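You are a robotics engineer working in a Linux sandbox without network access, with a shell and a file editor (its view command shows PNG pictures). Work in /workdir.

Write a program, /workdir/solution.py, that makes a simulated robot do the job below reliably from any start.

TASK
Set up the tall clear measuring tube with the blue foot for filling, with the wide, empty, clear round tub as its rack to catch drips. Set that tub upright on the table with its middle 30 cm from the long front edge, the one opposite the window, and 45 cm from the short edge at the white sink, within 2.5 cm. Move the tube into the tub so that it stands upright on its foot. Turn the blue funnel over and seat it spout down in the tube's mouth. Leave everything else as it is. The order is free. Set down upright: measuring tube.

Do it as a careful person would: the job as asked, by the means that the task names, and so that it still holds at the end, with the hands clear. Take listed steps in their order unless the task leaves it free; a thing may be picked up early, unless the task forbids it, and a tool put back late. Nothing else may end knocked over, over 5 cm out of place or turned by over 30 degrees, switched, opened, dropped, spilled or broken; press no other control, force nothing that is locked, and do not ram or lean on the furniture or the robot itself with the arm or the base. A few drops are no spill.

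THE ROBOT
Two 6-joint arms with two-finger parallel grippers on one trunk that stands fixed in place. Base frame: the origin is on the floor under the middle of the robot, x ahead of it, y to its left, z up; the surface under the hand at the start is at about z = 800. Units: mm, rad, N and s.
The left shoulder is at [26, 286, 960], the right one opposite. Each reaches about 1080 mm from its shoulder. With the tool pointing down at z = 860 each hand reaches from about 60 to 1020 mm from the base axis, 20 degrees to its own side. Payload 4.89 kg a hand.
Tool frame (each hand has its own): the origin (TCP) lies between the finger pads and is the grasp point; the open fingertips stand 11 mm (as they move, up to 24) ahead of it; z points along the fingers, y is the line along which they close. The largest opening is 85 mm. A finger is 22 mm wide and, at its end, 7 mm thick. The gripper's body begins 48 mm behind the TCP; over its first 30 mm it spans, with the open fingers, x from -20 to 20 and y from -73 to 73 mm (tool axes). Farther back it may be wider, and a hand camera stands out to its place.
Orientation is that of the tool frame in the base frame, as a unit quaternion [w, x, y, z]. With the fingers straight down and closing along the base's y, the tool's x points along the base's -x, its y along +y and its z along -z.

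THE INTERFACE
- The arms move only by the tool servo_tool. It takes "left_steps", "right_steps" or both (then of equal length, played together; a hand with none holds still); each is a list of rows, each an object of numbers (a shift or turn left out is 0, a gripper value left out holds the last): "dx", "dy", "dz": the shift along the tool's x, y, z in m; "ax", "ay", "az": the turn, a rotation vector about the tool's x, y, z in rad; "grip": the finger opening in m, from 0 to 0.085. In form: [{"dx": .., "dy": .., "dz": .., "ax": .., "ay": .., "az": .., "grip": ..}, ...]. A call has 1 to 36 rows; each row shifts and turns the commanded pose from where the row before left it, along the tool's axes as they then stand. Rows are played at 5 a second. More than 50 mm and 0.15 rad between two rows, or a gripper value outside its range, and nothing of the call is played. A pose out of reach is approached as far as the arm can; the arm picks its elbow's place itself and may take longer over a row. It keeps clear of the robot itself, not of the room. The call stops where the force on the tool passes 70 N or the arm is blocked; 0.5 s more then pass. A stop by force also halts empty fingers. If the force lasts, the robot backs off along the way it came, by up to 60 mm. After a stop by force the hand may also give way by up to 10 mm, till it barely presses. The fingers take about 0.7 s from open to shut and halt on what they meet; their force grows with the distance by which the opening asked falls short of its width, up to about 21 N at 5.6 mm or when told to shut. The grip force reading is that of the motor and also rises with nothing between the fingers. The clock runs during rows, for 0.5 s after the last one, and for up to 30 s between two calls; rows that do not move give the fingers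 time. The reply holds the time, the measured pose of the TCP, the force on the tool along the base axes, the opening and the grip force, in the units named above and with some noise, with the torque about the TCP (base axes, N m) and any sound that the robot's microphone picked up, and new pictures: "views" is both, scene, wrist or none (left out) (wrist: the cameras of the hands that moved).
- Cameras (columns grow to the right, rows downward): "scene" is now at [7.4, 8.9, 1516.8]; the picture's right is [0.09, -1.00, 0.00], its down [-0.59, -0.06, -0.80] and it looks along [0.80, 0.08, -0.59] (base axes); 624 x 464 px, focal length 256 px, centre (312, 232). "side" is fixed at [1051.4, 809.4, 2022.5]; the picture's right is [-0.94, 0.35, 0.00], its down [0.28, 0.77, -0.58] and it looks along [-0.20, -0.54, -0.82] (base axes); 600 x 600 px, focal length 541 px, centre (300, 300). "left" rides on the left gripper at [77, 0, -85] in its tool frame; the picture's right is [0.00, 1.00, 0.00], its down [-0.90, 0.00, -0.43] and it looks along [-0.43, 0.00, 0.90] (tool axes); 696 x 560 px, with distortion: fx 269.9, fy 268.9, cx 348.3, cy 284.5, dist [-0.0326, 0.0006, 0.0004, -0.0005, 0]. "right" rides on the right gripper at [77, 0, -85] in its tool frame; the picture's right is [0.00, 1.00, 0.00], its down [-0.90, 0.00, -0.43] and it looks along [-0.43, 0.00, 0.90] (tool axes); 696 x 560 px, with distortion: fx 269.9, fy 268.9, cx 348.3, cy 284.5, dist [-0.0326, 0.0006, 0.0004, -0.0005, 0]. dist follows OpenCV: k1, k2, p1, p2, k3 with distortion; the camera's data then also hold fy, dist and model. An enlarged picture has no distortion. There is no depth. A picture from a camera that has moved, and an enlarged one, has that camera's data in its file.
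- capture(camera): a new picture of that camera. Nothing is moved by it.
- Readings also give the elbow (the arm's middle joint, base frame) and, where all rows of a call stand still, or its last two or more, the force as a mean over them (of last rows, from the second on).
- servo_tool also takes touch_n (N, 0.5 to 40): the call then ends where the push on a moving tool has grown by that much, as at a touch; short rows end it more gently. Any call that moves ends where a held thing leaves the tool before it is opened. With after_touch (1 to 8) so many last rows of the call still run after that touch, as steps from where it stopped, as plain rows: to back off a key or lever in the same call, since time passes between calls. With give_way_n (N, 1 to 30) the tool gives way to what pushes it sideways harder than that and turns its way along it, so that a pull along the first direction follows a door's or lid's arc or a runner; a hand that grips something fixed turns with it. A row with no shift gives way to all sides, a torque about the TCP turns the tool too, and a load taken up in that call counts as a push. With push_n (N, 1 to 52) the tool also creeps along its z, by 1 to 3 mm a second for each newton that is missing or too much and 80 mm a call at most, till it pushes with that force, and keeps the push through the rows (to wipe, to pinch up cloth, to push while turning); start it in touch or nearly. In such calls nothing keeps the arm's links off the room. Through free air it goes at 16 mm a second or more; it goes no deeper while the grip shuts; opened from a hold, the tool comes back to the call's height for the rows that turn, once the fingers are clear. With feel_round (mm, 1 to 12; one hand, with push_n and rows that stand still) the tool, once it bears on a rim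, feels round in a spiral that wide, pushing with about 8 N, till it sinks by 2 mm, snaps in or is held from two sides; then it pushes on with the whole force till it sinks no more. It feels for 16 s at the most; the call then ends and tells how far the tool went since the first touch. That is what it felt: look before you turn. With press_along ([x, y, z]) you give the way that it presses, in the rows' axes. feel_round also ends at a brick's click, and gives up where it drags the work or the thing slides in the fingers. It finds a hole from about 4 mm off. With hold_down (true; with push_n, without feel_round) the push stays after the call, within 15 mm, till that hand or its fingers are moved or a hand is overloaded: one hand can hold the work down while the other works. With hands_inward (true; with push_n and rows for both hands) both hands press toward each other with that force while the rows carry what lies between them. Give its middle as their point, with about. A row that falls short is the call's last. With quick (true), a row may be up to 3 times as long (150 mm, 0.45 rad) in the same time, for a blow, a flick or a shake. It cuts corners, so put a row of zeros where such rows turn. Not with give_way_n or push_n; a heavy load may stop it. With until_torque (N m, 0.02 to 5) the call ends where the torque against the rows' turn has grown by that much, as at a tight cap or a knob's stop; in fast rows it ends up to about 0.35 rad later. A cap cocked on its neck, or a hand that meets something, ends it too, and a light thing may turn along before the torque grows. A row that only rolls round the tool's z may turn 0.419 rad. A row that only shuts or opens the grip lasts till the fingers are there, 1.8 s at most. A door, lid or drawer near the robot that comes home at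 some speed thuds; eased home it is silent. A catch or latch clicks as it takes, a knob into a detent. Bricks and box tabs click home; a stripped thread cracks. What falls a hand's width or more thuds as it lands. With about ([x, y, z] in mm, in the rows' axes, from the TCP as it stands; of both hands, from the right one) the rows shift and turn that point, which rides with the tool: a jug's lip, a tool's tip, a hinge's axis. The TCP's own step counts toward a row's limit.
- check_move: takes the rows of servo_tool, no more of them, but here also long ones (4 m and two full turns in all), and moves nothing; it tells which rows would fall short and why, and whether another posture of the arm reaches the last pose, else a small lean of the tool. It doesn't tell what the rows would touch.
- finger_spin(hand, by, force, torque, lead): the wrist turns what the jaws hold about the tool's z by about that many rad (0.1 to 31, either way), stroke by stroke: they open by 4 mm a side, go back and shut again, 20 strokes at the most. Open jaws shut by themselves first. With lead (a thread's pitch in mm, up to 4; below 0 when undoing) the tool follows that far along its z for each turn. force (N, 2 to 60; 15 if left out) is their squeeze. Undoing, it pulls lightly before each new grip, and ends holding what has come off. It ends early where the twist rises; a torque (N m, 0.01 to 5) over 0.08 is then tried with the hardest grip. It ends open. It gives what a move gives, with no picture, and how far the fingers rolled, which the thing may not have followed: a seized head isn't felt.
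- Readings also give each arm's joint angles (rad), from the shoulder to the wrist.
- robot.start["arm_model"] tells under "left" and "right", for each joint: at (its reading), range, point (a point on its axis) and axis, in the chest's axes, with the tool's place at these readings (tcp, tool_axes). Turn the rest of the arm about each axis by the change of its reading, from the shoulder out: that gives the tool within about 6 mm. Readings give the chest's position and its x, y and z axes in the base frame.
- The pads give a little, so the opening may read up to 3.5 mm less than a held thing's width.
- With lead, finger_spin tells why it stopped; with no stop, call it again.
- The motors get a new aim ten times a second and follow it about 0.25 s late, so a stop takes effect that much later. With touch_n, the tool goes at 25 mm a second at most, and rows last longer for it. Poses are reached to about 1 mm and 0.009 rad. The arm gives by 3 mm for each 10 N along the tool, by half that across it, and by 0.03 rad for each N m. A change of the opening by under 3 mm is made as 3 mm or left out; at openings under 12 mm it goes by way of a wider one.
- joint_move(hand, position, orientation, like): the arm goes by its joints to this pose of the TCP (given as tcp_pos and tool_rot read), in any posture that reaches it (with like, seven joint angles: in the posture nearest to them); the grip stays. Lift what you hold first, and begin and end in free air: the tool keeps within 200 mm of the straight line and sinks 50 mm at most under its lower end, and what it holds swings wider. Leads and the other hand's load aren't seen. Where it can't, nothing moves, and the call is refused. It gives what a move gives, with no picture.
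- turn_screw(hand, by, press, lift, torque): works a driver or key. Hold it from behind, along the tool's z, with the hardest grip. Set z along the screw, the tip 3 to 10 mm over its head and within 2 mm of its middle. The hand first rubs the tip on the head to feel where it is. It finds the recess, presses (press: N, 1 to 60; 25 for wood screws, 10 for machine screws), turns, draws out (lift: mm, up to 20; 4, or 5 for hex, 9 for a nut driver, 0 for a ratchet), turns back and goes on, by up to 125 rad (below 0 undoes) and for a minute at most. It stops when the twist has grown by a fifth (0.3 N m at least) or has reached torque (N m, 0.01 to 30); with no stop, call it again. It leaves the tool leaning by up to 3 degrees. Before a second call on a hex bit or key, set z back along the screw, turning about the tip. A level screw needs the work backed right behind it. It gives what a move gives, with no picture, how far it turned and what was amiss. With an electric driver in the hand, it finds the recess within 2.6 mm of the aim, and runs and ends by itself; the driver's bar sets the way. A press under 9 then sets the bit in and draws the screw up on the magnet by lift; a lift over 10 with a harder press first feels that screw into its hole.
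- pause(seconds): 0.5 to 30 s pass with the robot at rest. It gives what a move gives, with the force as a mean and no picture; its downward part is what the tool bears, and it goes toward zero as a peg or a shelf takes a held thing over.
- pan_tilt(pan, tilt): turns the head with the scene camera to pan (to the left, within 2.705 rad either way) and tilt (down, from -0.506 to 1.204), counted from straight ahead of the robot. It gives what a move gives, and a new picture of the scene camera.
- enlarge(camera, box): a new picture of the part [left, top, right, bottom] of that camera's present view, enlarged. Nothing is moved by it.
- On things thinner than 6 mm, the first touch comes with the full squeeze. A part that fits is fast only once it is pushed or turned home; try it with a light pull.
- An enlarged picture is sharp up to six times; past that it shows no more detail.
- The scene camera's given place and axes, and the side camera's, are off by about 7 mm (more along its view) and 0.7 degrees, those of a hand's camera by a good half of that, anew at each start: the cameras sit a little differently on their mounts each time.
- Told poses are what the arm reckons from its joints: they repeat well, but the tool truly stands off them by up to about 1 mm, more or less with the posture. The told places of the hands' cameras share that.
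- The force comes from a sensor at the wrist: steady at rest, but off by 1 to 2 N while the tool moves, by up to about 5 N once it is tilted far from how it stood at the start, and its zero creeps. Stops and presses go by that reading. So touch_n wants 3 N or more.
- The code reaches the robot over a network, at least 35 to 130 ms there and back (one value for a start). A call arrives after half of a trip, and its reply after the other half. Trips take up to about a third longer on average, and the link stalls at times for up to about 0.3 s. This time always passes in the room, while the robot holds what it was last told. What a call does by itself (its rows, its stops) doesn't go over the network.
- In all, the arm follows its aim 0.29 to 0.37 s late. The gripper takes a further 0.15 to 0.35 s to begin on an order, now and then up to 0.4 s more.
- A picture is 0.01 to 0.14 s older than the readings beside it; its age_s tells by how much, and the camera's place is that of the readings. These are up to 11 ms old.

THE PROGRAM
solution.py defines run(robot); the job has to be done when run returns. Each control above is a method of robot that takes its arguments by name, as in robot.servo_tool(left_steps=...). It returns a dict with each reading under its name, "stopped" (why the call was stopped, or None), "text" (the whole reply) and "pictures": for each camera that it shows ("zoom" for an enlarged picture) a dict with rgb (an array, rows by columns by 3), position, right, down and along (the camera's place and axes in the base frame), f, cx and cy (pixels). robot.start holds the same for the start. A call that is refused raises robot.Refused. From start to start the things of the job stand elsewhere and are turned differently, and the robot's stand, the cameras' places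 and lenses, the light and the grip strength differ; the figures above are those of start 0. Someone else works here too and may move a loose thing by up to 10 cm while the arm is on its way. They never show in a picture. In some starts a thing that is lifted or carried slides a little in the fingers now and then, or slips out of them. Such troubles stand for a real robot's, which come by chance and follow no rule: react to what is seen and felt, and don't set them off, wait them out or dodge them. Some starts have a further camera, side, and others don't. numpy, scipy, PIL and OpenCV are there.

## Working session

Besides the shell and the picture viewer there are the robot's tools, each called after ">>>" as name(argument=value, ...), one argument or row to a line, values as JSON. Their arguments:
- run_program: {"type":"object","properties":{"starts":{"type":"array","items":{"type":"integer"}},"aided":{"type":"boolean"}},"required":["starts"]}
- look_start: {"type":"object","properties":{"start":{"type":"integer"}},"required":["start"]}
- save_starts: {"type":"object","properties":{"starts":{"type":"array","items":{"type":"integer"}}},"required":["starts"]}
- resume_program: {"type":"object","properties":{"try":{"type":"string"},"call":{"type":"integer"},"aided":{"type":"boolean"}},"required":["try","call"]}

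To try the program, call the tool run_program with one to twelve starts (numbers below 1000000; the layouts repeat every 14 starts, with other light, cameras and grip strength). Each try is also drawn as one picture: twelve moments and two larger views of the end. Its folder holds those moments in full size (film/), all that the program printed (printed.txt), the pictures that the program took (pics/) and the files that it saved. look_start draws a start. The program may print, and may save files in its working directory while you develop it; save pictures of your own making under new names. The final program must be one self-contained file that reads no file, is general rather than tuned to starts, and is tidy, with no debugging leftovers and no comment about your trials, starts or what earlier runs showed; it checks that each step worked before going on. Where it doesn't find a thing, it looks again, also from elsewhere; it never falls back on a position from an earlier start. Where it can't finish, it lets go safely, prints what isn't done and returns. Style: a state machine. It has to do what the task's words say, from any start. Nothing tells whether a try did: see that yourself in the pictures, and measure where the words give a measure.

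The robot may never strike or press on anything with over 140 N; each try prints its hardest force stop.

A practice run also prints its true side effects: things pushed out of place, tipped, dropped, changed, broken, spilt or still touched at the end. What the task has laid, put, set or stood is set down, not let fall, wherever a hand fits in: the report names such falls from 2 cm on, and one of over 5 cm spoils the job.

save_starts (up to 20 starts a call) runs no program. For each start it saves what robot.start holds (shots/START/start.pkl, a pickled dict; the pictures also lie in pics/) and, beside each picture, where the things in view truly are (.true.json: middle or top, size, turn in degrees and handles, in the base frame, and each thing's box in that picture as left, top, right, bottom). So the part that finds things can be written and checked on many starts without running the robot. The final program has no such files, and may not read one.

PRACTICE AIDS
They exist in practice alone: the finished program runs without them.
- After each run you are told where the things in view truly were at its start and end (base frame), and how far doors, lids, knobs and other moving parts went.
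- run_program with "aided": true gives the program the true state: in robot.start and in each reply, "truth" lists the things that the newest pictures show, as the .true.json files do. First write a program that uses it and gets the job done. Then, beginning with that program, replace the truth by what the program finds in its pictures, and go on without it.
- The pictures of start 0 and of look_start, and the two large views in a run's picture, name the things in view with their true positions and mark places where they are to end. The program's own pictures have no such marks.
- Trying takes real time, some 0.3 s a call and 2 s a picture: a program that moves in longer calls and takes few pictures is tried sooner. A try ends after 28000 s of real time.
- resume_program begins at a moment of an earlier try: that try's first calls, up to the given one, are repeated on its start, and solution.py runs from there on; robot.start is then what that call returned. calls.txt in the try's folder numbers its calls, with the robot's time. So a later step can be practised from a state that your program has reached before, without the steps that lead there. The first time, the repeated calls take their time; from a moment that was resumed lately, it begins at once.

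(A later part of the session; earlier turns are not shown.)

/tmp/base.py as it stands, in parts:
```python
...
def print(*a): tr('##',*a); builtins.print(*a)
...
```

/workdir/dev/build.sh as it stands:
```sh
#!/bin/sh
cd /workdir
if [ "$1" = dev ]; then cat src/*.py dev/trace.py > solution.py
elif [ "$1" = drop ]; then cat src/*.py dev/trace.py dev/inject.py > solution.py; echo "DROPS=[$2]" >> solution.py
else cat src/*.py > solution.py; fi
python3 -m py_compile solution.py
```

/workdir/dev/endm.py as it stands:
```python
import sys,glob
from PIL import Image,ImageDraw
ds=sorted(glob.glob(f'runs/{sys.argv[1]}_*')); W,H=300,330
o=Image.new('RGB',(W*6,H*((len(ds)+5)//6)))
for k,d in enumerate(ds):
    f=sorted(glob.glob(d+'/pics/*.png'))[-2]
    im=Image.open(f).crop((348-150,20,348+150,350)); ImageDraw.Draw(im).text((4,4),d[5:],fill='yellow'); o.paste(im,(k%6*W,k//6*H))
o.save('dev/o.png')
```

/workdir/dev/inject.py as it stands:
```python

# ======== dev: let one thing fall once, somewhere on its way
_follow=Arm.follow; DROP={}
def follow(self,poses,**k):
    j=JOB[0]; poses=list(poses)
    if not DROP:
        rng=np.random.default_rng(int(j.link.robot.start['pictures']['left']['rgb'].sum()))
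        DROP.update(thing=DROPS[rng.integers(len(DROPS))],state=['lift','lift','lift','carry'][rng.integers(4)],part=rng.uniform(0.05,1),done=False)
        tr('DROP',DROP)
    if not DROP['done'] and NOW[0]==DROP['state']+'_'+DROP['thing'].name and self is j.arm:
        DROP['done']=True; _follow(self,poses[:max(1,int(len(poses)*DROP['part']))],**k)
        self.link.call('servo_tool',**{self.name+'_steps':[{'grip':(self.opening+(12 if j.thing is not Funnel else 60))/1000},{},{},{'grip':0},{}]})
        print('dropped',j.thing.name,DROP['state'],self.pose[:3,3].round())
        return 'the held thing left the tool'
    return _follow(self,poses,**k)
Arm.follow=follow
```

```bash
cd /workdir && awk '/^grip_tub /{c++} c==2' runs/034_start10/trace.txt | grep -v "fit Cup\|true goal" | sed 's/array//g; s/  */ /g' | cut -c1-130 | head -24; for s in 0 4 6 7 10 11; do echo $s $(grep -c "^put_tub " runs/034_start$s/trace.txt) $(grep -c "^put_tube " runs/034_start$s/trace.txt); done; dev/build.sh && echo truth: $(grep -c truth solution.py) files: $(grep -c "open(\|pickle\|imwrite" solution.py) long: $(awk 'length>115' solution.py | wc -l) && md5sum solution.py && cp solution.py dev/sol_final_035.py && diff dev/sol_final_032.py solution.py
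```

```text
grip_tub call 84 t 154.0 ('left', False, 44.1)
 truth tub [785.0, 197.0, 846.0] yaw 85.0 tilt 0 [800.0, 892.0]
lift_tub call 85 t 156.0 ('left', False, 3.9)
 truth tub [785.0, 197.0, 916.0] yaw 85.0 tilt 1 [869.0, 963.0]
 held Tub pic 31 n 1 q 0.85 seen 83 lead [786.1 190.2 864.4] d [ 1.1 -1.9 -5.4] turn 2.3
carry_tub call 87 t 158.2 ('left', False, 3.9)
 truth tub [740.0, -82.0, 906.0] yaw 79.0 tilt 1 [860.0, 953.0]
aim_tub call 88 t 161.3 ('left', False, 3.9)
 truth tub [740.0, -82.0, 906.0] yaw 79.0 tilt 1 [859.0, 953.0]
 held Tub pic 33 n 2 q 0.98 seen 174 lead [740.1 -82.3 859.3] d [ 0.4 4.3 -0.9] turn 0.5
 truth tub [741.0, -82.0, 866.0] yaw 79.0 tilt 1 [819.0, 913.0]
 held Tub pic 35 n 2 q 0.99 seen 174 lead [741.2 -82.7 819.1] d [ 0.6 4.1 -1.2] turn 0.5
 truth tub [741.0, -83.0, 866.0] yaw 79.0 tilt 0 [820.0, 913.0]
put_tub call 95 t 169.2 ('left', False, 3.9)
 stopped: stopped in row 14 (left hand): the force on the tool changed by as much as was asked; the commanded pose now lies on the
 truth tub [741.0, -83.0, 846.0] yaw 79.0 tilt 0 [800.0, 892.0]
inspect_tub call 98 t 176.7 ('left', False, 44.1)
 fit Tub pic 37 n 2 q 1.00 seen 242 pos [740. -80.9 800. ] d [-0.9 6.3 0. ] tilt 0.0
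 poses [('tub', ([740. , -80.9, 800. ]), 0), ('tube', ([ 541.4, -107.4, 800. ]), 0), ('funnel', ([583.8, 79.5, 800. ]), 0)] goal [
choose_tub call 103 t 185.6 None
approach_tube call 103 t 185.6 None
 fit Tube pic 38 n 1 q 0.97 seen 130 pos [ 541.7 -107.7 800. ] d [ 0.3 -0.3 0. ] tilt 0.0
 fit Tube pic 39 n 1 q 0.88 seen 163 pos [ 540.7 -107.1 800. ] d [-0.7 0.4 0. ] tilt 0.0
 fit Tube pic 40 n 1 q 0.87 seen 174 pos [ 541. -107.3 800. ] d [ 0.3 -0.2 0. ] tilt 0.0
0 2 1
4 2 1
6 1 1
7 2 1
10 1 1
11 1 1
truth: 0 files: 0 long: 0
ded138e0ac3ffaed4c65ac915f751154  solution.py
1143a1144
>         self.dropped = set()            # what has left the hand without being set down
1338,1339c1339,1344
<         """Decide what to move next, and how. What is in the way or lies awkwardly is first set aside."""
<         done = [self.tub_placed(), self.tube_in_tub(), self.funnel_seated()]
---
>         """Decide what to move next, and how. What is in the way or lies awkwardly is first set aside.
> 
>         A tub or a tube that has merely fallen into its place is taken up again and set down.
>         """
>         done = [self.tub_placed() and Tub not in self.dropped,
>                 self.tube_in_tub() and Tube not in self.dropped, self.funnel_seated()]
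1470a1476
>         self.dropped.discard(self.thing)
1505a1512,1513
>         if self.in_hand is not None:
>             self.dropped.add(thing)
```

```bash
cd /workdir && md5sum solution.py dev/sol_final_035.py && wc -l solution.py && grep -n -i "truth\|open(\|pickle\|imwrite\|\.save" solution.py | head
```

```text
ded138e0ac3ffaed4c65ac915f751154  solution.py
ded138e0ac3ffaed4c65ac915f751154  dev/sol_final_035.py
1529 solution.py
```

>>> run_program(
  starts=[9100,9101,9102,9103,9104,9105,9106,9107,9108,9109,9110,9111],
)

```text
start 9100: the program ran to its end; ended at 193 s after 113 calls; force stops 0; side effects: none; picture: runs/035_start9100/film.png
truly, at the start (base frame, mm): clean dye tub middle [797.0, 207.0, 846.0], turned -139.0 degrees; mixing area top [1103.0, -127.0, 800.0], turned -135.0 degrees; measuring cylinder middle [574.0, -164.0, 925.0], turned -106.0 degrees; funnel middle [649.0, 55.0, 862.0], turned -22.0 degrees
truly, at the end (base frame, mm): clean dye tub middle [813.0, -86.0, 846.0], turned -106.0 degrees; mixing area top [1103.0, -127.0, 800.0], turned -135.0 degrees; measuring cylinder middle [814.0, -87.0, 929.0], turned -96.0 degrees; funnel middle [809.0, -95.0, 1061.0], turned -119.0 degrees
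truly, parts that move: kitchen scale tare button slides from 0 (shut) to 2 (open) mm: -0 at the start, -0 to -0 on the way, -0 at the end; kettle lid turns from 0 (shut) to 82 (open) degrees: -0 at the start, -0 to -0 on the way, -0 at the end; plant sprayer trigger turns from 0 (shut) to 20 (open) degrees: -0 at the start, -0 to -0 on the way, -0 at the end
Done: the tub is at its place, with the tube in it and the funnel seated.

start 9101: the program ran to its end; ended at 243 s after 139 calls; force stops 0; side effects: none; picture: runs/035_start9101/film.png
truly, at the start (base frame, mm): clean dye tub middle [833.0, 187.0, 846.0], turned 138.0 degrees; mixing area top [1103.0, -127.0, 800.0], turned -135.0 degrees; measuring cylinder middle [519.0, -122.0, 925.0], turned 46.0 degrees; funnel middle [682.0, 53.0, 862.0], turned 40.0 degrees
truly, at the end (base frame, mm): clean dye tub middle [816.0, -85.0, 846.0], turned 70.0 degrees; mixing area top [1103.0, -127.0, 800.0], turned -135.0 degrees; measuring cylinder middle [818.0, -84.0, 929.0], turned 50.0 degrees; funnel middle [809.0, -79.0, 1061.0], turned 152.0 degrees
truly, parts that move: kitchen scale tare button slides from 0 (shut) to 2 (open) mm: -0 at the start, -0 to -0 on the way, -0 at the end; kettle lid turns from 0 (shut) to 82 (open) degrees: -0 at the start, -0 to -0 on the way, -0 at the end; plant sprayer trigger turns from 0 (shut) to 20 (open) degrees: -0 at the start, -0 to -0 on the way, -0 at the end
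approach: the funnel is not seen where it should be
Done: the tub is at its place, with the tube in it and the funnel seated.

start 9102: the program ran to its end; ended at 299 s after 164 calls; force stops 0; side effects: none; picture: runs/035_start9102/film.png
truly, at the start (base frame, mm): clean dye tub middle [1016.0, 296.0, 846.0], turned -129.0 degrees; mixing area top [1103.0, -127.0, 800.0], turned -135.0 degrees; measuring cylinder middle [441.0, -192.0, 925.0], turned 26.0 degrees; funnel middle [662.0, 36.0, 862.0], turned -176.0 degrees
truly, at the end (base frame, mm): clean dye tub middle [812.0, -87.0, 846.0], turned -123.0 degrees; mixing area top [1103.0, -127.0, 800.0], turned -135.0 degrees; measuring cylinder middle [810.0, -86.0, 929.0], turned 42.0 degrees; funnel middle [819.0, -81.0, 1061.0], turned 31.0 degrees
truly, parts that move: kitchen scale tare button slides from 0 (shut) to 2 (open) mm: -0 at the start, -0 to -0 on the way, -0 at the end; kettle lid turns from 0 (shut) to 82 (open) degrees: -0 at the start, -0 to -0 on the way, -0 at the end; plant sprayer trigger turns from 0 (shut) to 20 (open) degrees: -0 at the start, -0 to -0 on the way, -0 at the end
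approach: the tub is not seen where it should be
Done: the tub is at its place, with the tube in it and the funnel seated.

start 9103: the program ran to its end; ended at 197 s after 114 calls; force stops 0; side effects: none; picture: runs/035_start9103/film.png
truly, at the start (base frame, mm): clean dye tub middle [968.0, 381.0, 846.0], turned 16.0 degrees; mixing area top [1068.0, -162.0, 800.0], turned -135.0 degrees; measuring cylinder middle [444.0, -198.0, 925.0], turned 159.0 degrees; funnel middle [677.0, 47.0, 862.0], turned 39.0 degrees
truly, at the end (base frame, mm): clean dye tub middle [778.0, -121.0, 846.0], turned -34.0 degrees; mixing area top [1068.0, -162.0, 800.0], turned -135.0 degrees; measuring cylinder middle [776.0, -123.0, 929.0], turned 178.0 degrees; funnel middle [766.0, -121.0, 1061.0], turned 169.0 degrees
truly, parts that move: kitchen scale tare button slides from 0 (shut) to 2 (open) mm: -0 at the start, -0 to -0 on the way, -0 at the end; kettle lid turns from 0 (shut) to 82 (open) degrees: -0 at the start, -0 to -0 on the way, -0 at the end; plant sprayer trigger turns from 0 (shut) to 20 (open) degrees: -0 at the start, -0 to -0 on the way, -0 at the end
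Done: the tub is at its place, with the tube in it and the funnel seated.

start 9104: the program ran to its end; ended at 246 s after 143 calls; force stops 0; side effects: none; picture: runs/035_start9104/film.png
truly, at the start (base frame, mm): clean dye tub middle [840.0, 289.0, 846.0], turned -48.0 degrees; mixing area top [1068.0, -162.0, 800.0], turned -135.0 degrees; measuring cylinder middle [386.0, -188.0, 925.0], turned 3.0 degrees; funnel middle [726.0, 95.0, 862.0], turned 102.0 degrees
truly, at the end (base frame, mm): clean dye tub middle [776.0, -121.0, 846.0], turned -58.0 degrees; mixing area top [1068.0, -162.0, 800.0], turned -135.0 degrees; measuring cylinder middle [775.0, -123.0, 929.0], turned 27.0 degrees; funnel middle [770.0, -115.0, 1060.0], turned 124.0 degrees
truly, parts that move: kitchen scale tare button slides from 0 (shut) to 2 (open) mm: -0 at the start, -0 to -0 on the way, -0 at the end; kettle lid turns from 0 (shut) to 82 (open) degrees: -0 at the start, -0 to -0 on the way, -0 at the end; plant sprayer trigger turns from 0 (shut) to 20 (open) degrees: -0 at the start, -0 to -0 on the way, -0 at the end
approach: the tub is not seen where it should be
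Done: the tub is at its place, with the tube in it and the funnel seated.

start 9105: the program ran to its end; ended at 199 s after 114 calls; force stops 0; side effects: none; picture: runs/035_start9105/film.png
truly, at the start (base frame, mm): clean dye tub middle [917.0, 294.0, 846.0], turned 149.0 degrees; mixing area top [1068.0, -162.0, 800.0], turned -135.0 degrees; measuring cylinder middle [533.0, -256.0, 925.0], turned -6.0 degrees; funnel middle [688.0, 57.0, 862.0], turned 101.0 degrees
truly, at the end (base frame, mm): clean dye tub middle [776.0, -122.0, 846.0], turned 169.0 degrees; mixing area top [1068.0, -162.0, 800.0], turned -135.0 degrees; measuring cylinder middle [775.0, -121.0, 929.0], turned 12.0 degrees; funnel middle [771.0, -111.0, 1060.0], turned 114.0 degrees
truly, parts that move: kitchen scale tare button slides from 0 (shut) to 2 (open) mm: -0 at the start, -0 to -0 on the way, -0 at the end; kettle lid turns from 0 (shut) to 82 (open) degrees: -0 at the start, -0 to -0 on the way, -0 at the end; plant sprayer trigger turns from 0 (shut) to 20 (open) degrees: -0 at the start, -0 to -0 on the way, -0 at the end
Done: the tub is at its place, with the tube in it and the funnel seated.

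start 9106: the program ran to its end; ended at 197 s after 113 calls; force stops 0; side effects: none; picture: runs/035_start9106/film.png
truly, at the start (base frame, mm): clean dye tub middle [929.0, 252.0, 846.0], turned -110.0 degrees; mixing area top [1068.0, -92.0, 800.0], turned -135.0 degrees; measuring cylinder middle [479.0, -210.0, 925.0], turned 54.0 degrees; funnel middle [682.0, 191.0, 862.0], turned -132.0 degrees
truly, at the end (base frame, mm): clean dye tub middle [778.0, -52.0, 846.0], turned -144.0 degrees; mixing area top [1068.0, -92.0, 800.0], turned -135.0 degrees; measuring cylinder middle [779.0, -52.0, 929.0], turned 76.0 degrees; funnel middle [789.0, -54.0, 1061.0], turned -8.0 degrees
truly, parts that move: kitchen scale tare button slides from 0 (shut) to 2 (open) mm: -0 at the start, -0 to -0 on the way, -0 at the end; kettle lid turns from 0 (shut) to 82 (open) degrees: -0 at the start, -0 to -0 on the way, -0 at the end; plant sprayer trigger turns from 0 (shut) to 20 (open) degrees: -0 at the start, -0 to -0 on the way, -0 at the end
Done: the tub is at its place, with the tube in it and the funnel seated.

start 9107: the program ran to its end; ended at 338 s after 188 calls; force stops 0; side effects: none; picture: runs/035_start9107/film.png
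truly, at the start (base frame, mm): clean dye tub middle [1079.0, 290.0, 846.0], turned 32.0 degrees; mixing area top [1174.0, -127.0, 800.0], turned -135.0 degrees; measuring cylinder middle [568.0, -245.0, 925.0], turned 159.0 degrees; funnel middle [916.0, 151.0, 862.0], turned -141.0 degrees
truly, at the end (base frame, mm): clean dye tub middle [883.0, -87.0, 846.0], turned -5.0 degrees; mixing area top [1174.0, -127.0, 800.0], turned -135.0 degrees; measuring cylinder middle [883.0, -87.0, 929.0], turned 175.0 degrees; funnel middle [886.0, -78.0, 1060.0], turned 74.0 degrees
truly, parts that move: kettle lid turns from 0 (shut) to 82 (open) degrees: -0 at the start, -0 to -0 on the way, -0 at the end; kitchen scale tare button slides from 0 (shut) to 2 (open) mm: -0 at the start, -0 to -0 on the way, -0 at the end; plant sprayer trigger turns from 0 (shut) to 20 (open) degrees: -0 at the start, -0 to -0 on the way, -0 at the end
approach: the tub is not seen where it should be
Done: the tub is at its place, with the tube in it and the funnel seated.

start 9108: the program ran to its end; ended at 360 s after 202 calls; force stops 0; side effects: none; picture: runs/035_start9108/film.png
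truly, at the start (base frame, mm): clean dye tub middle [996.0, 282.0, 846.0], turned -165.0 degrees; mixing area top [1068.0, -162.0, 800.0], turned -135.0 degrees; measuring cylinder middle [575.0, -104.0, 925.0], turned 51.0 degrees; funnel middle [627.0, 60.0, 862.0], turned -66.0 degrees
truly, at the end (base frame, mm): clean dye tub middle [776.0, -118.0, 846.0], turned -171.0 degrees; mixing area top [1068.0, -162.0, 800.0], turned -135.0 degrees; measuring cylinder middle [774.0, -118.0, 929.0], turned 52.0 degrees; funnel middle [777.0, -128.0, 1061.0], turned -74.0 degrees
truly, parts that move: kitchen scale tare button slides from 0 (shut) to 2 (open) mm: -0 at the start, -0 to -0 on the way, -0 at the end; kettle lid turns from 0 (shut) to 82 (open) degrees: -0 at the start, -0 to -0 on the way, -0 at the end; plant sprayer trigger turns from 0 (shut) to 20 (open) degrees: -0 at the start, -0 to -0 on the way, -0 at the end
approach: the tub is not seen where it should be
carry: the left arm stopped: stopped in row 9 (left hand): the held thing left the tool; the commanded pose is now the measured one
Done: the tub is at its place, with the tube in it and the funnel seated.

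start 9109: the program ran to its end; ended at 248 s after 143 calls; force stops 0; side effects: none; picture: runs/035_start9109/film.png
truly, at the start (base frame, mm): clean dye tub middle [870.0, 330.0, 846.0], turned -162.0 degrees; mixing area top [1068.0, -92.0, 800.0], turned -135.0 degrees; measuring cylinder middle [555.0, -203.0, 925.0], turned -139.0 degrees; funnel middle [660.0, 167.0, 862.0], turned -120.0 degrees
truly, at the end (base frame, mm): clean dye tub middle [777.0, -54.0, 846.0], turned 139.0 degrees; mixing area top [1068.0, -92.0, 800.0], turned -135.0 degrees; measuring cylinder middle [775.0, -53.0, 929.0], turned -125.0 degrees; funnel middle [785.0, -54.0, 1061.0], turned -6.0 degrees
truly, parts that move: kitchen scale tare button slides from 0 (shut) to 2 (open) mm: -0 at the start, -0 to -0 on the way, -0 at the end; kettle lid turns from 0 (shut) to 82 (open) degrees: -0 at the start, -0 to -0 on the way, -0 at the end; plant sprayer trigger turns from 0 (shut) to 20 (open) degrees: -0 at the start, -0 to -0 on the way, -0 at the end
approach: the tub is not seen where it should be
Done: the tub is at its place, with the tube in it and the funnel seated.

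start 9110: the program ran to its end; ended at 240 s after 146 calls; force stops 0; side effects: none; picture: runs/035_start9110/film.png
truly, at the start (base frame, mm): clean dye tub middle [779.0, -8.0, 846.0], turned 4.0 degrees; mixing area top [1032.0, -127.0, 800.0], turned -135.0 degrees; measuring cylinder middle [542.0, -109.0, 925.0], turned -38.0 degrees; funnel middle [590.0, 85.0, 862.0], turned 56.0 degrees
truly, at the end (base frame, mm): clean dye tub middle [733.0, -87.0, 846.0], turned -41.0 degrees; mixing area top [1032.0, -127.0, 800.0], turned -135.0 degrees; measuring cylinder middle [731.0, -87.0, 929.0], turned -32.0 degrees; funnel middle [723.0, -81.0, 1060.0], turned 139.0 degrees
truly, parts that move: kitchen scale tare button slides from 0 (shut) to 2 (open) mm: -0 at the start, -0 to -0 on the way, -0 at the end; kettle lid turns from 0 (shut) to 82 (open) degrees: -0 at the start, -0 to -0 on the way, -0 at the end; plant sprayer trigger turns from 0 (shut) to 20 (open) degrees: -0 at the start, -0 to -0 on the way, -0 at the end
Done: the tub is at its place, with the tube in it and the funnel seated.

start 9111: the program ran to its end; ended at 298 s after 168 calls; force stops 0; side effects: none; picture: runs/035_start9111/film.png
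truly, at the start (base frame, mm): clean dye tub middle [1067.0, 418.0, 846.0], turned 69.0 degrees; mixing area top [1138.0, -92.0, 800.0], turned -135.0 degrees; measuring cylinder middle [675.0, 6.0, 925.0], turned -171.0 degrees; funnel middle [823.0, 235.0, 862.0], turned -41.0 degrees
truly, at the end (base frame, mm): clean dye tub middle [845.0, -50.0, 846.0], turned 33.0 degrees; mixing area top [1138.0, -92.0, 800.0], turned -135.0 degrees; measuring cylinder middle [845.0, -50.0, 929.0], turned -166.0 degrees; funnel middle [855.0, -54.0, 1061.0], turned -20.0 degrees
truly, parts that move: kettle lid turns from 0 (shut) to 82 (open) degrees: -0 at the start, -0 to -0 on the way, -0 at the end; kitchen scale tare button slides from 0 (shut) to 2 (open) mm: -0 at the start, -0 to -0 on the way, -0 at the end; plant sprayer trigger turns from 0 (shut) to 20 (open) degrees: -0 at the start, -0 to -0 on the way, -0 at the end
approach: the tub is not seen where it should be
Done: the tub is at its place, with the tube in it and the funnel seated.
```

```bash
cd /workdir && python3 dev/endm.py 035; python3 - <<'E'
import math
d={9100:((813,-86),(1103,-127)),9101:((816,-85),(1103,-127)),9102:((812,-87),(1103,-127)),9103:((778,-121),(1068,-162)),9104:((776,-121),(1068,-162)),9105:((776,-122),(1068,-162)),9106:((778,-52),(1068,-92)),9107:((883,-87),(1174,-127)),9108:((776,-118),(1068,-162)),9109:((777,-54),(1068,-92)),9110:((733,-87),(1032,-127)),9111:((845,-50),(1138,-92))}
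for k,(t,m) in d.items(): print(k, round(math.hypot(t[0]-m[0]+290,t[1]-m[1]-35),1))
E
cat runs/035_start9108/printed.txt; ls runs/035_start9108
```

```text
9100 6.0
9101 7.6
9102 5.1
9103 6.0
9104 6.3
9105 5.4
9106 5.0
9107 5.1
9108 9.2
9109 3.2
9110 10.3
9111 7.6
approach: the tub is not seen where it should be
carry: the left arm stopped: stopped in row 9 (left hand): the held thing left the tool; the commanded pose is now the measured one
Done: the tub is at its place, with the tube in it and the funnel seated.
calls.txt
film
film.png
pics
printed.txt
solution.py
```

View /workdir/dev/o.png

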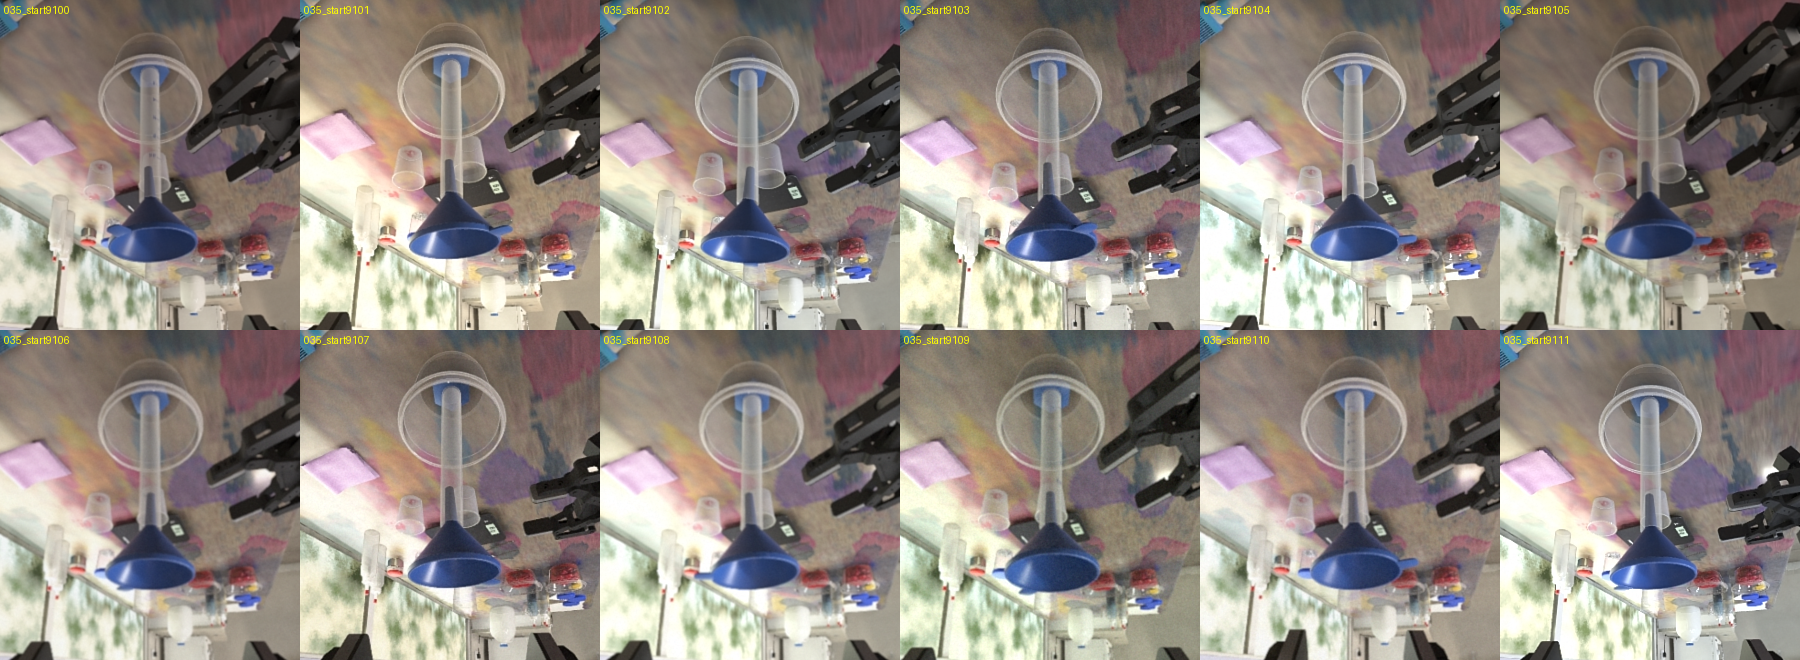

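View /workdir/runs/035_start9108/film.png

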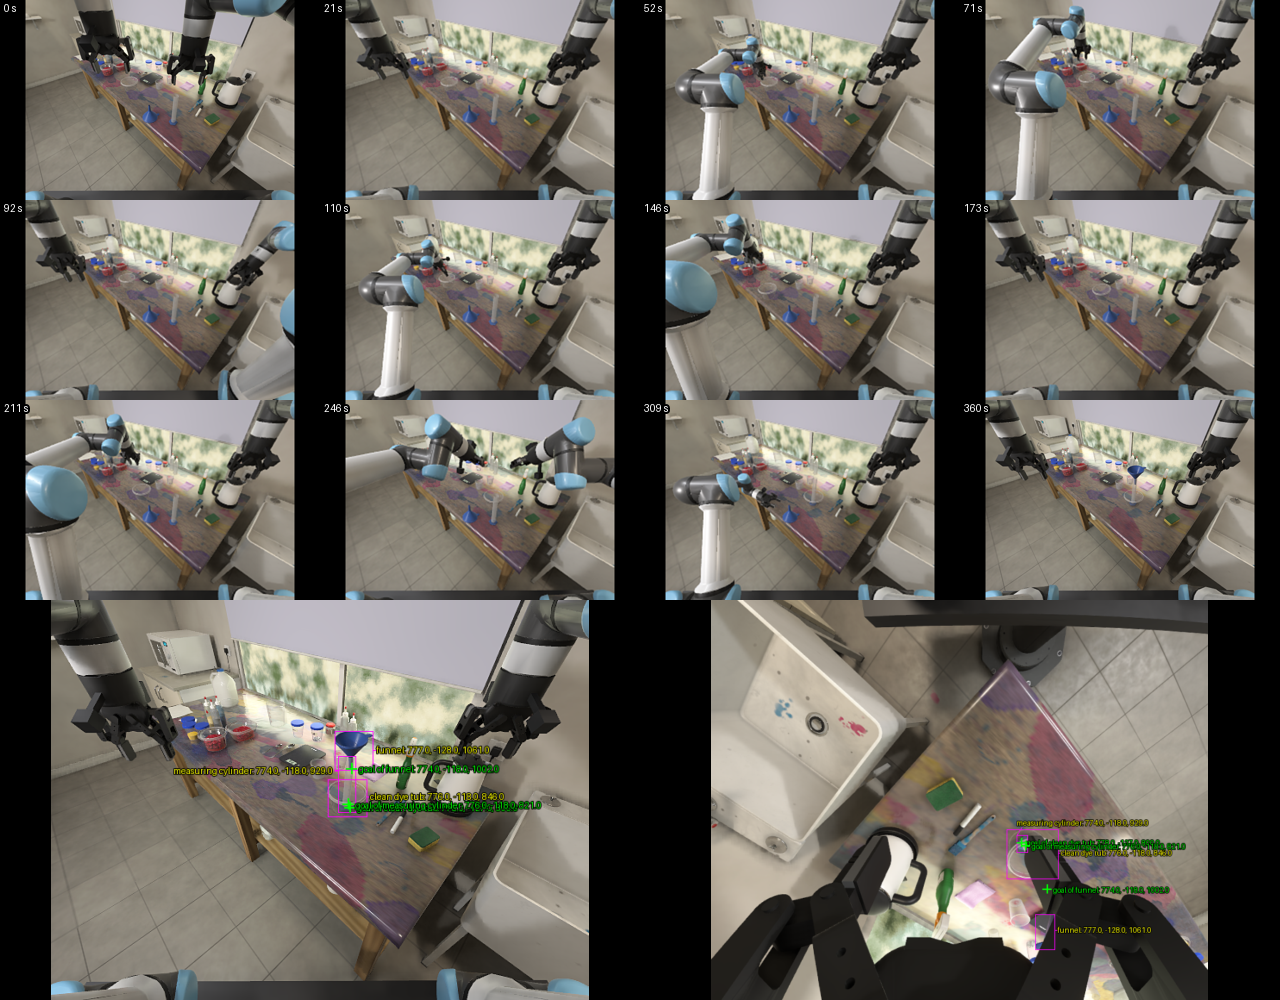

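>>> run_program(
  starts=[9112,9113,9214,9215,9216,9217,9218,9219,9220,9221,9222,9223],
)

```text
start 9112: the program ran to its end; ended at 252 s after 143 calls; force stops 0; side effects: none; picture: runs/036_start9112/film.png
truly, at the start (base frame, mm): clean dye tub middle [1018.0, 318.0, 846.0], turned -75.0 degrees; mixing area top [1103.0, -127.0, 800.0], turned -135.0 degrees; measuring cylinder middle [511.0, -239.0, 925.0], turned -158.0 degrees; funnel middle [744.0, 164.0, 862.0], turned -147.0 degrees
truly, at the end (base frame, mm): clean dye tub middle [813.0, -87.0, 846.0], turned -119.0 degrees; mixing area top [1103.0, -127.0, 800.0], turned -135.0 degrees; measuring cylinder middle [810.0, -86.0, 929.0], turned -150.0 degrees; funnel middle [819.0, -84.0, 1061.0], turned 16.0 degrees
truly, parts that move: kitchen scale tare button slides from 0 (shut) to 2 (open) mm: -0 at the start, -0 to -0 on the way, -0 at the end; kettle lid turns from 0 (shut) to 82 (open) degrees: -0 at the start, -0 to -0 on the way, -0 at the end; plant sprayer trigger turns from 0 (shut) to 20 (open) degrees: -0 at the start, -0 to -0 on the way, -0 at the end
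approach: the funnel is not seen where it should be
Done: the tub is at its place, with the tube in it and the funnel seated.

start 9113: the program ran to its end; ended at 194 s after 113 calls; force stops 0; side effects: none; picture: runs/036_start9113/film.png
truly, at the start (base frame, mm): clean dye tub middle [938.0, 337.0, 846.0], turned -150.0 degrees; mixing area top [1032.0, -127.0, 800.0], turned -135.0 degrees; measuring cylinder middle [476.0, -161.0, 925.0], turned -101.0 degrees; funnel middle [648.0, 84.0, 862.0], turned 87.0 degrees
truly, at the end (base frame, mm): clean dye tub middle [744.0, -89.0, 846.0], turned 167.0 degrees; mixing area top [1032.0, -127.0, 800.0], turned -135.0 degrees; measuring cylinder middle [743.0, -87.0, 929.0], turned -82.0 degrees; funnel middle [735.0, -81.0, 1060.0], turned 142.0 degrees
truly, parts that move: kitchen scale tare button slides from 0 (shut) to 2 (open) mm: -0 at the start, -0 to -0 on the way, -0 at the end; kettle lid turns from 0 (shut) to 82 (open) degrees: -0 at the start, -0 to -0 on the way, -0 at the end; plant sprayer trigger turns from 0 (shut) to 20 (open) degrees: -0 at the start, -0 to -0 on the way, -0 at the end
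Done: the tub is at its place, with the tube in it and the funnel seated.

start 9214: the program ran to its end; ended at 261 s after 145 calls; force stops 0; side effects: none; picture: runs/036_start9214/film.png
truly, at the start (base frame, mm): clean dye tub middle [1016.0, 296.0, 846.0], turned -129.0 degrees; mixing area top [1103.0, -127.0, 800.0], turned -135.0 degrees; measuring cylinder middle [441.0, -192.0, 925.0], turned 26.0 degrees; funnel middle [662.0, 36.0, 862.0], turned -176.0 degrees
truly, at the end (base frame, mm): clean dye tub middle [811.0, -88.0, 846.0], turned -123.0 degrees; mixing area top [1103.0, -127.0, 800.0], turned -135.0 degrees; measuring cylinder middle [809.0, -87.0, 929.0], turned 42.0 degrees; funnel middle [818.0, -83.0, 1061.0], turned 28.0 degrees
truly, parts that move: kitchen scale tare button slides from 0 (shut) to 2 (open) mm: -0 at the start, -0 to -0 on the way, -0 at the end; kettle lid turns from 0 (shut) to 82 (open) degrees: -0 at the start, -0 to -0 on the way, -0 at the end; plant sprayer trigger turns from 0 (shut) to 20 (open) degrees: -0 at the start, -0 to -0 on the way, -0 at the end
approach: the tub is not seen where it should be
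Done: the tub is at its place, with the tube in it and the funnel seated.

start 9215: the program ran to its end; ended at 331 s after 184 calls; force stops 0; side effects: none; picture: runs/036_start9215/film.png
truly, at the start (base frame, mm): clean dye tub middle [968.0, 381.0, 846.0], turned 16.0 degrees; mixing area top [1068.0, -162.0, 800.0], turned -135.0 degrees; measuring cylinder middle [444.0, -198.0, 925.0], turned 159.0 degrees; funnel middle [677.0, 47.0, 862.0], turned 39.0 degrees
truly, at the end (base frame, mm): clean dye tub middle [780.0, -119.0, 846.0], turned 163.0 degrees; mixing area top [1068.0, -162.0, 800.0], turned -135.0 degrees; measuring cylinder middle [781.0, -118.0, 929.0], turned 168.0 degrees; funnel middle [774.0, -125.0, 1061.0], turned -133.0 degrees
truly, parts that move: kitchen scale tare button slides from 0 (shut) to 2 (open) mm: -0 at the start, -0 to -0 on the way, -0 at the end; kettle lid turns from 0 (shut) to 82 (open) degrees: -0 at the start, -0 to -0 on the way, -0 at the end; plant sprayer trigger turns from 0 (shut) to 20 (open) degrees: -0 at the start, -0 to -0 on the way, -0 at the end
carry: the left arm stopped: stopped in row 11 (left hand): the held thing left the tool; the commanded pose is now the measured one
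approach: the funnel is not seen where it should be
Done: the tub is at its place, with the tube in it and the funnel seated.

start 9216: the program ran to its end; ended at 198 s after 114 calls; force stops 0; side effects: none; picture: runs/036_start9216/film.png
truly, at the start (base frame, mm): clean dye tub middle [840.0, 289.0, 846.0], turned -48.0 degrees; mixing area top [1068.0, -162.0, 800.0], turned -135.0 degrees; measuring cylinder middle [386.0, -188.0, 925.0], turned 3.0 degrees; funnel middle [726.0, 95.0, 862.0], turned 102.0 degrees
truly, at the end (base frame, mm): clean dye tub middle [778.0, -124.0, 846.0], turned -35.0 degrees; mixing area top [1068.0, -162.0, 800.0], turned -135.0 degrees; measuring cylinder middle [778.0, -124.0, 929.0], turned 18.0 degrees; funnel middle [773.0, -115.0, 1060.0], turned 121.0 degrees
truly, parts that move: kitchen scale tare button slides from 0 (shut) to 2 (open) mm: -0 at the start, -0 to -0 on the way, -0 at the end; kettle lid turns from 0 (shut) to 82 (open) degrees: -0 at the start, -0 to -0 on the way, -0 at the end; plant sprayer trigger turns from 0 (shut) to 20 (open) degrees: -0 at the start, -0 to -0 on the way, -0 at the end
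Done: the tub is at its place, with the tube in it and the funnel seated.

start 9217: the program ran to its end; ended at 207 s after 113 calls; force stops 0; side effects: none; picture: runs/036_start9217/film.png
truly, at the start (base frame, mm): clean dye tub middle [917.0, 294.0, 846.0], turned 149.0 degrees; mixing area top [1068.0, -162.0, 800.0], turned -135.0 degrees; measuring cylinder middle [533.0, -256.0, 925.0], turned -6.0 degrees; funnel middle [688.0, 57.0, 862.0], turned 101.0 degrees
truly, at the end (base frame, mm): clean dye tub middle [773.0, -124.0, 846.0], turned 159.0 degrees; mixing area top [1068.0, -162.0, 800.0], turned -135.0 degrees; measuring cylinder middle [772.0, -124.0, 929.0], turned 3.0 degrees; funnel middle [767.0, -115.0, 1060.0], turned 117.0 degrees
truly, parts that move: kitchen scale tare button slides from 0 (shut) to 2 (open) mm: -0 at the start, -0 to -0 on the way, -0 at the end; kettle lid turns from 0 (shut) to 82 (open) degrees: -0 at the start, -0 to -0 on the way, -0 at the end; plant sprayer trigger turns from 0 (shut) to 20 (open) degrees: -0 at the start, -0 to -0 on the way, -0 at the end
Done: the tub is at its place, with the tube in it and the funnel seated.

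start 9218: the program ran to its end; ended at 253 s after 143 calls; force stops 0; side effects: none; picture: runs/036_start9218/film.png
truly, at the start (base frame, mm): clean dye tub middle [929.0, 252.0, 846.0], turned -110.0 degrees; mixing area top [1068.0, -92.0, 800.0], turned -135.0 degrees; measuring cylinder middle [479.0, -210.0, 925.0], turned 54.0 degrees; funnel middle [682.0, 191.0, 862.0], turned -133.0 degrees
truly, at the end (base frame, mm): clean dye tub middle [775.0, -51.0, 846.0], turned -179.0 degrees; mixing area top [1068.0, -92.0, 800.0], turned -135.0 degrees; measuring cylinder middle [773.0, -52.0, 929.0], turned 81.0 degrees; funnel middle [783.0, -54.0, 1061.0], turned -10.0 degrees
truly, parts that move: kitchen scale tare button slides from 0 (shut) to 2 (open) mm: -0 at the start, -0 to -0 on the way, -0 at the end; kettle lid turns from 0 (shut) to 82 (open) degrees: -0 at the start, -0 to -0 on the way, -0 at the end; plant sprayer trigger turns from 0 (shut) to 20 (open) degrees: -0 at the start, -0 to -0 on the way, -0 at the end
approach: the tub is not seen where it should be
Done: the tub is at its place, with the tube in it and the funnel seated.

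start 9219: the program ran to its end; ended at 311 s after 166 calls; force stops 0; side effects: none; picture: runs/036_start9219/film.png
truly, at the start (base frame, mm): clean dye tub middle [1079.0, 290.0, 846.0], turned 32.0 degrees; mixing area top [1174.0, -127.0, 800.0], turned -135.0 degrees; measuring cylinder middle [568.0, -245.0, 925.0], turned 159.0 degrees; funnel middle [916.0, 151.0, 862.0], turned -141.0 degrees
truly, at the end (base frame, mm): clean dye tub middle [883.0, -89.0, 846.0], turned 7.0 degrees; mixing area top [1174.0, -127.0, 800.0], turned -135.0 degrees; measuring cylinder middle [883.0, -90.0, 929.0], turned -175.0 degrees; funnel middle [887.0, -81.0, 1060.0], turned 70.0 degrees
truly, parts that move: kettle lid turns from 0 (shut) to 82 (open) degrees: -0 at the start, -0 to -0 on the way, -0 at the end; kitchen scale tare button slides from 0 (shut) to 2 (open) mm: -0 at the start, -0 to -0 on the way, -0 at the end; plant sprayer trigger turns from 0 (shut) to 20 (open) degrees: -0 at the start, -0 to -0 on the way, -0 at the end
approach: the tub is not seen where it should be
Done: the tub is at its place, with the tube in it and the funnel seated.

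start 9220: the program ran to its end; ended at 264 s after 142 calls; force stops 0; side effects: none; picture: runs/036_start9220/film.png
truly, at the start (base frame, mm): clean dye tub middle [996.0, 282.0, 846.0], turned -165.0 degrees; mixing area top [1068.0, -162.0, 800.0], turned -135.0 degrees; measuring cylinder middle [575.0, -104.0, 925.0], turned 51.0 degrees; funnel middle [627.0, 60.0, 862.0], turned -66.0 degrees
truly, at the end (base frame, mm): clean dye tub middle [775.0, -120.0, 846.0], turned 134.0 degrees; mixing area top [1068.0, -162.0, 800.0], turned -135.0 degrees; measuring cylinder middle [775.0, -120.0, 929.0], turned 60.0 degrees; funnel middle [777.0, -129.0, 1061.0], turned -78.0 degrees
truly, parts that move: kitchen scale tare button slides from 0 (shut) to 2 (open) mm: -0 at the start, -0 to -0 on the way, -0 at the end; kettle lid turns from 0 (shut) to 82 (open) degrees: -0 at the start, -0 to -0 on the way, -0 at the end; plant sprayer trigger turns from 0 (shut) to 20 (open) degrees: -0 at the start, -0 to -0 on the way, -0 at the end
approach: the funnel is not seen where it should be
Done: the tub is at its place, with the tube in it and the funnel seated.

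start 9221: the program ran to its end; ended at 194 s after 113 calls; force stops 0; side effects: none; picture: runs/036_start9221/film.png
truly, at the start (base frame, mm): clean dye tub middle [870.0, 330.0, 846.0], turned -162.0 degrees; mixing area top [1068.0, -92.0, 800.0], turned -135.0 degrees; measuring cylinder middle [555.0, -203.0, 925.0], turned -139.0 degrees; funnel middle [660.0, 167.0, 862.0], turned -120.0 degrees
truly, at the end (base frame, mm): clean dye tub middle [778.0, -54.0, 846.0], turned -162.0 degrees; mixing area top [1068.0, -92.0, 800.0], turned -135.0 degrees; measuring cylinder middle [778.0, -54.0, 929.0], turned -124.0 degrees; funnel middle [788.0, -58.0, 1061.0], turned -23.0 degrees
truly, parts that move: kitchen scale tare button slides from 0 (shut) to 2 (open) mm: -0 at the start, -0 to -0 on the way, -0 at the end; kettle lid turns from 0 (shut) to 82 (open) degrees: -0 at the start, -0 to -0 on the way, -0 at the end; plant sprayer trigger turns from 0 (shut) to 20 (open) degrees: -0 at the start, -0 to -0 on the way, -0 at the end
Done: the tub is at its place, with the tube in it and the funnel seated.

start 9222: the program ran to its end; ended at 200 s after 113 calls; force stops 0; side effects: none; picture: runs/036_start9222/film.png
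truly, at the start (base frame, mm): clean dye tub middle [779.0, -8.0, 846.0], turned 4.0 degrees; mixing area top [1032.0, -127.0, 800.0], turned -135.0 degrees; measuring cylinder middle [542.0, -109.0, 925.0], turned -38.0 degrees; funnel middle [590.0, 85.0, 862.0], turned 56.0 degrees; sponge middle [552.0, -354.0, 816.0]
truly, at the end (base frame, mm): clean dye tub middle [736.0, -91.0, 846.0], turned -27.0 degrees; mixing area top [1032.0, -127.0, 800.0], turned -135.0 degrees; measuring cylinder middle [735.0, -92.0, 929.0], turned -29.0 degrees; funnel middle [727.0, -87.0, 1060.0], turned 148.0 degrees
truly, parts that move: kitchen scale tare button slides from 0 (shut) to 2 (open) mm: -0 at the start, -0 to -0 on the way, -0 at the end; kettle lid turns from 0 (shut) to 82 (open) degrees: -0 at the start, -0 to -0 on the way, -0 at the end; plant sprayer trigger turns from 0 (shut) to 20 (open) degrees: -0 at the start, -0 to -0 on the way, -0 at the end
Done: the tub is at its place, with the tube in it and the funnel seated.

start 9223: the program ran to its end; ended at 236 s after 134 calls; force stops 0; side effects: none; picture: runs/036_start9223/film.png
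truly, at the start (base frame, mm): clean dye tub middle [1067.0, 418.0, 846.0], turned 69.0 degrees; mixing area top [1138.0, -92.0, 800.0], turned -135.0 degrees; measuring cylinder middle [675.0, 6.0, 925.0], turned -171.0 degrees; funnel middle [823.0, 235.0, 862.0], turned -41.0 degrees
truly, at the end (base frame, mm): clean dye tub middle [843.0, -48.0, 846.0], turned -11.0 degrees; mixing area top [1138.0, -92.0, 800.0], turned -135.0 degrees; measuring cylinder middle [841.0, -48.0, 929.0], turned -174.0 degrees; funnel middle [844.0, -58.0, 1060.0], turned -75.0 degrees
truly, parts that move: kettle lid turns from 0 (shut) to 82 (open) degrees: -0 at the start, -0 to -0 on the way, -0 at the end; kitchen scale tare button slides from 0 (shut) to 2 (open) mm: -0 at the start, -0 to -0 on the way, -0 at the end; plant sprayer trigger turns from 0 (shut) to 20 (open) degrees: -0 at the start, -0 to -0 on the way, -0 at the end
Done: the tub is at its place, with the tube in it and the funnel seated.
```

```bash
cd /workdir && python3 dev/endm.py 036; python3 - <<'E'
import math
d={9112:((813,-87),(1103,-127)),9113:((744,-89),(1032,-127)),9214:((811,-88),(1103,-127)),9215:((780,-119),(1068,-162)),9216:((778,-124),(1068,-162)),9217:((773,-124),(1068,-162)),9218:((775,-51),(1068,-92)),9219:((883,-89),(1174,-127)),9220:((775,-120),(1068,-162)),9221:((778,-54),(1068,-92)),9222:((736,-91),(1032,-127)),9223:((843,-48),(1138,-92))}
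for k,(t,m) in d.items(): print(k, round(math.hypot(t[0]-m[0]+290,t[1]-m[1]-35),1))
E
md5sum solution.py; grep -c "not seen" runs/03[56]_*/printed.txt | grep -v ":0" | wc -l; grep -l "left the tool" runs/03[56]_*/printed.txt
for s in 035_start9108 036_start9215; do echo == $s; head -c 600 runs/$s/calls.txt; done
```

```text
9112 5.0
9113 3.6
9214 4.5
9215 8.2
9216 3.0
9217 5.8
9218 6.7
9219 3.2
9220 7.6
9221 3.0
9222 6.1
9223 10.3
ded138e0ac3ffaed4c65ac915f751154  solution.py
13
runs/035_start9108/printed.txt
runs/036_start9215/printed.txt
== 035_start9108
1 2.3 s servo_tool
2 4.7 s servo_tool
3 7.4 s servo_tool
4 7.5 s capture
5 10.3 s servo_tool
6 10.4 s capture
7 13.5 s servo_tool
8 13.6 s capture
9 17.6 s servo_tool
10 17.7 s capture
11 20.7 s servo_tool
12 23.2 s servo_tool
13 23.3 s capture
14 26.6 s servo_tool
15 26.8 s capture
16 30.9 s servo_tool
17 31.1 s capture
18 33.8 s servo_tool
19 34.0 s capture
20 36.7 s servo_tool
21 46.4 s servo_tool
22 46.5 s capture
23 48.4 s servo_tool
24 52.2 s servo_tool
25 52.3 s capture
26 54.0 s servo_tool
27 54.1 s capture
28 56.3 s pause
29 57.6 s servo_tool
30 59.9 s servo_tool
31 61.4 s servo_tool
== 036_start9215
1 2.1 s servo_tool
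2 4.2 s servo_tool
3 6.9 s servo_tool
4 7.0 s capture
5 9.7 s servo_tool
6 9.8 s capture
7 12.9 s servo_tool
8 13.1 s capture
9 17.0 s servo_tool
10 17.1 s capture
11 20.0 s servo_tool
12 22.5 s servo_tool
13 22.6 s capture
14 25.9 s servo_tool
15 26.0 s capture
16 30.2 s servo_tool
17 30.3 s capture
18 33.0 s servo_tool
19 33.1 s capture
20 35.8 s servo_tool
21 47.1 s servo_tool
22 47.3 s capture
23 49.2 s servo_tool
24 52.3 s servo_tool
25 52.4 s capture
26 54.1 s servo_tool
27 54.2 s capture
28 55.8 s servo_tool
29 55.9 s capture
30 57.4 s servo_tool
31 57.5 s capture
32 
```

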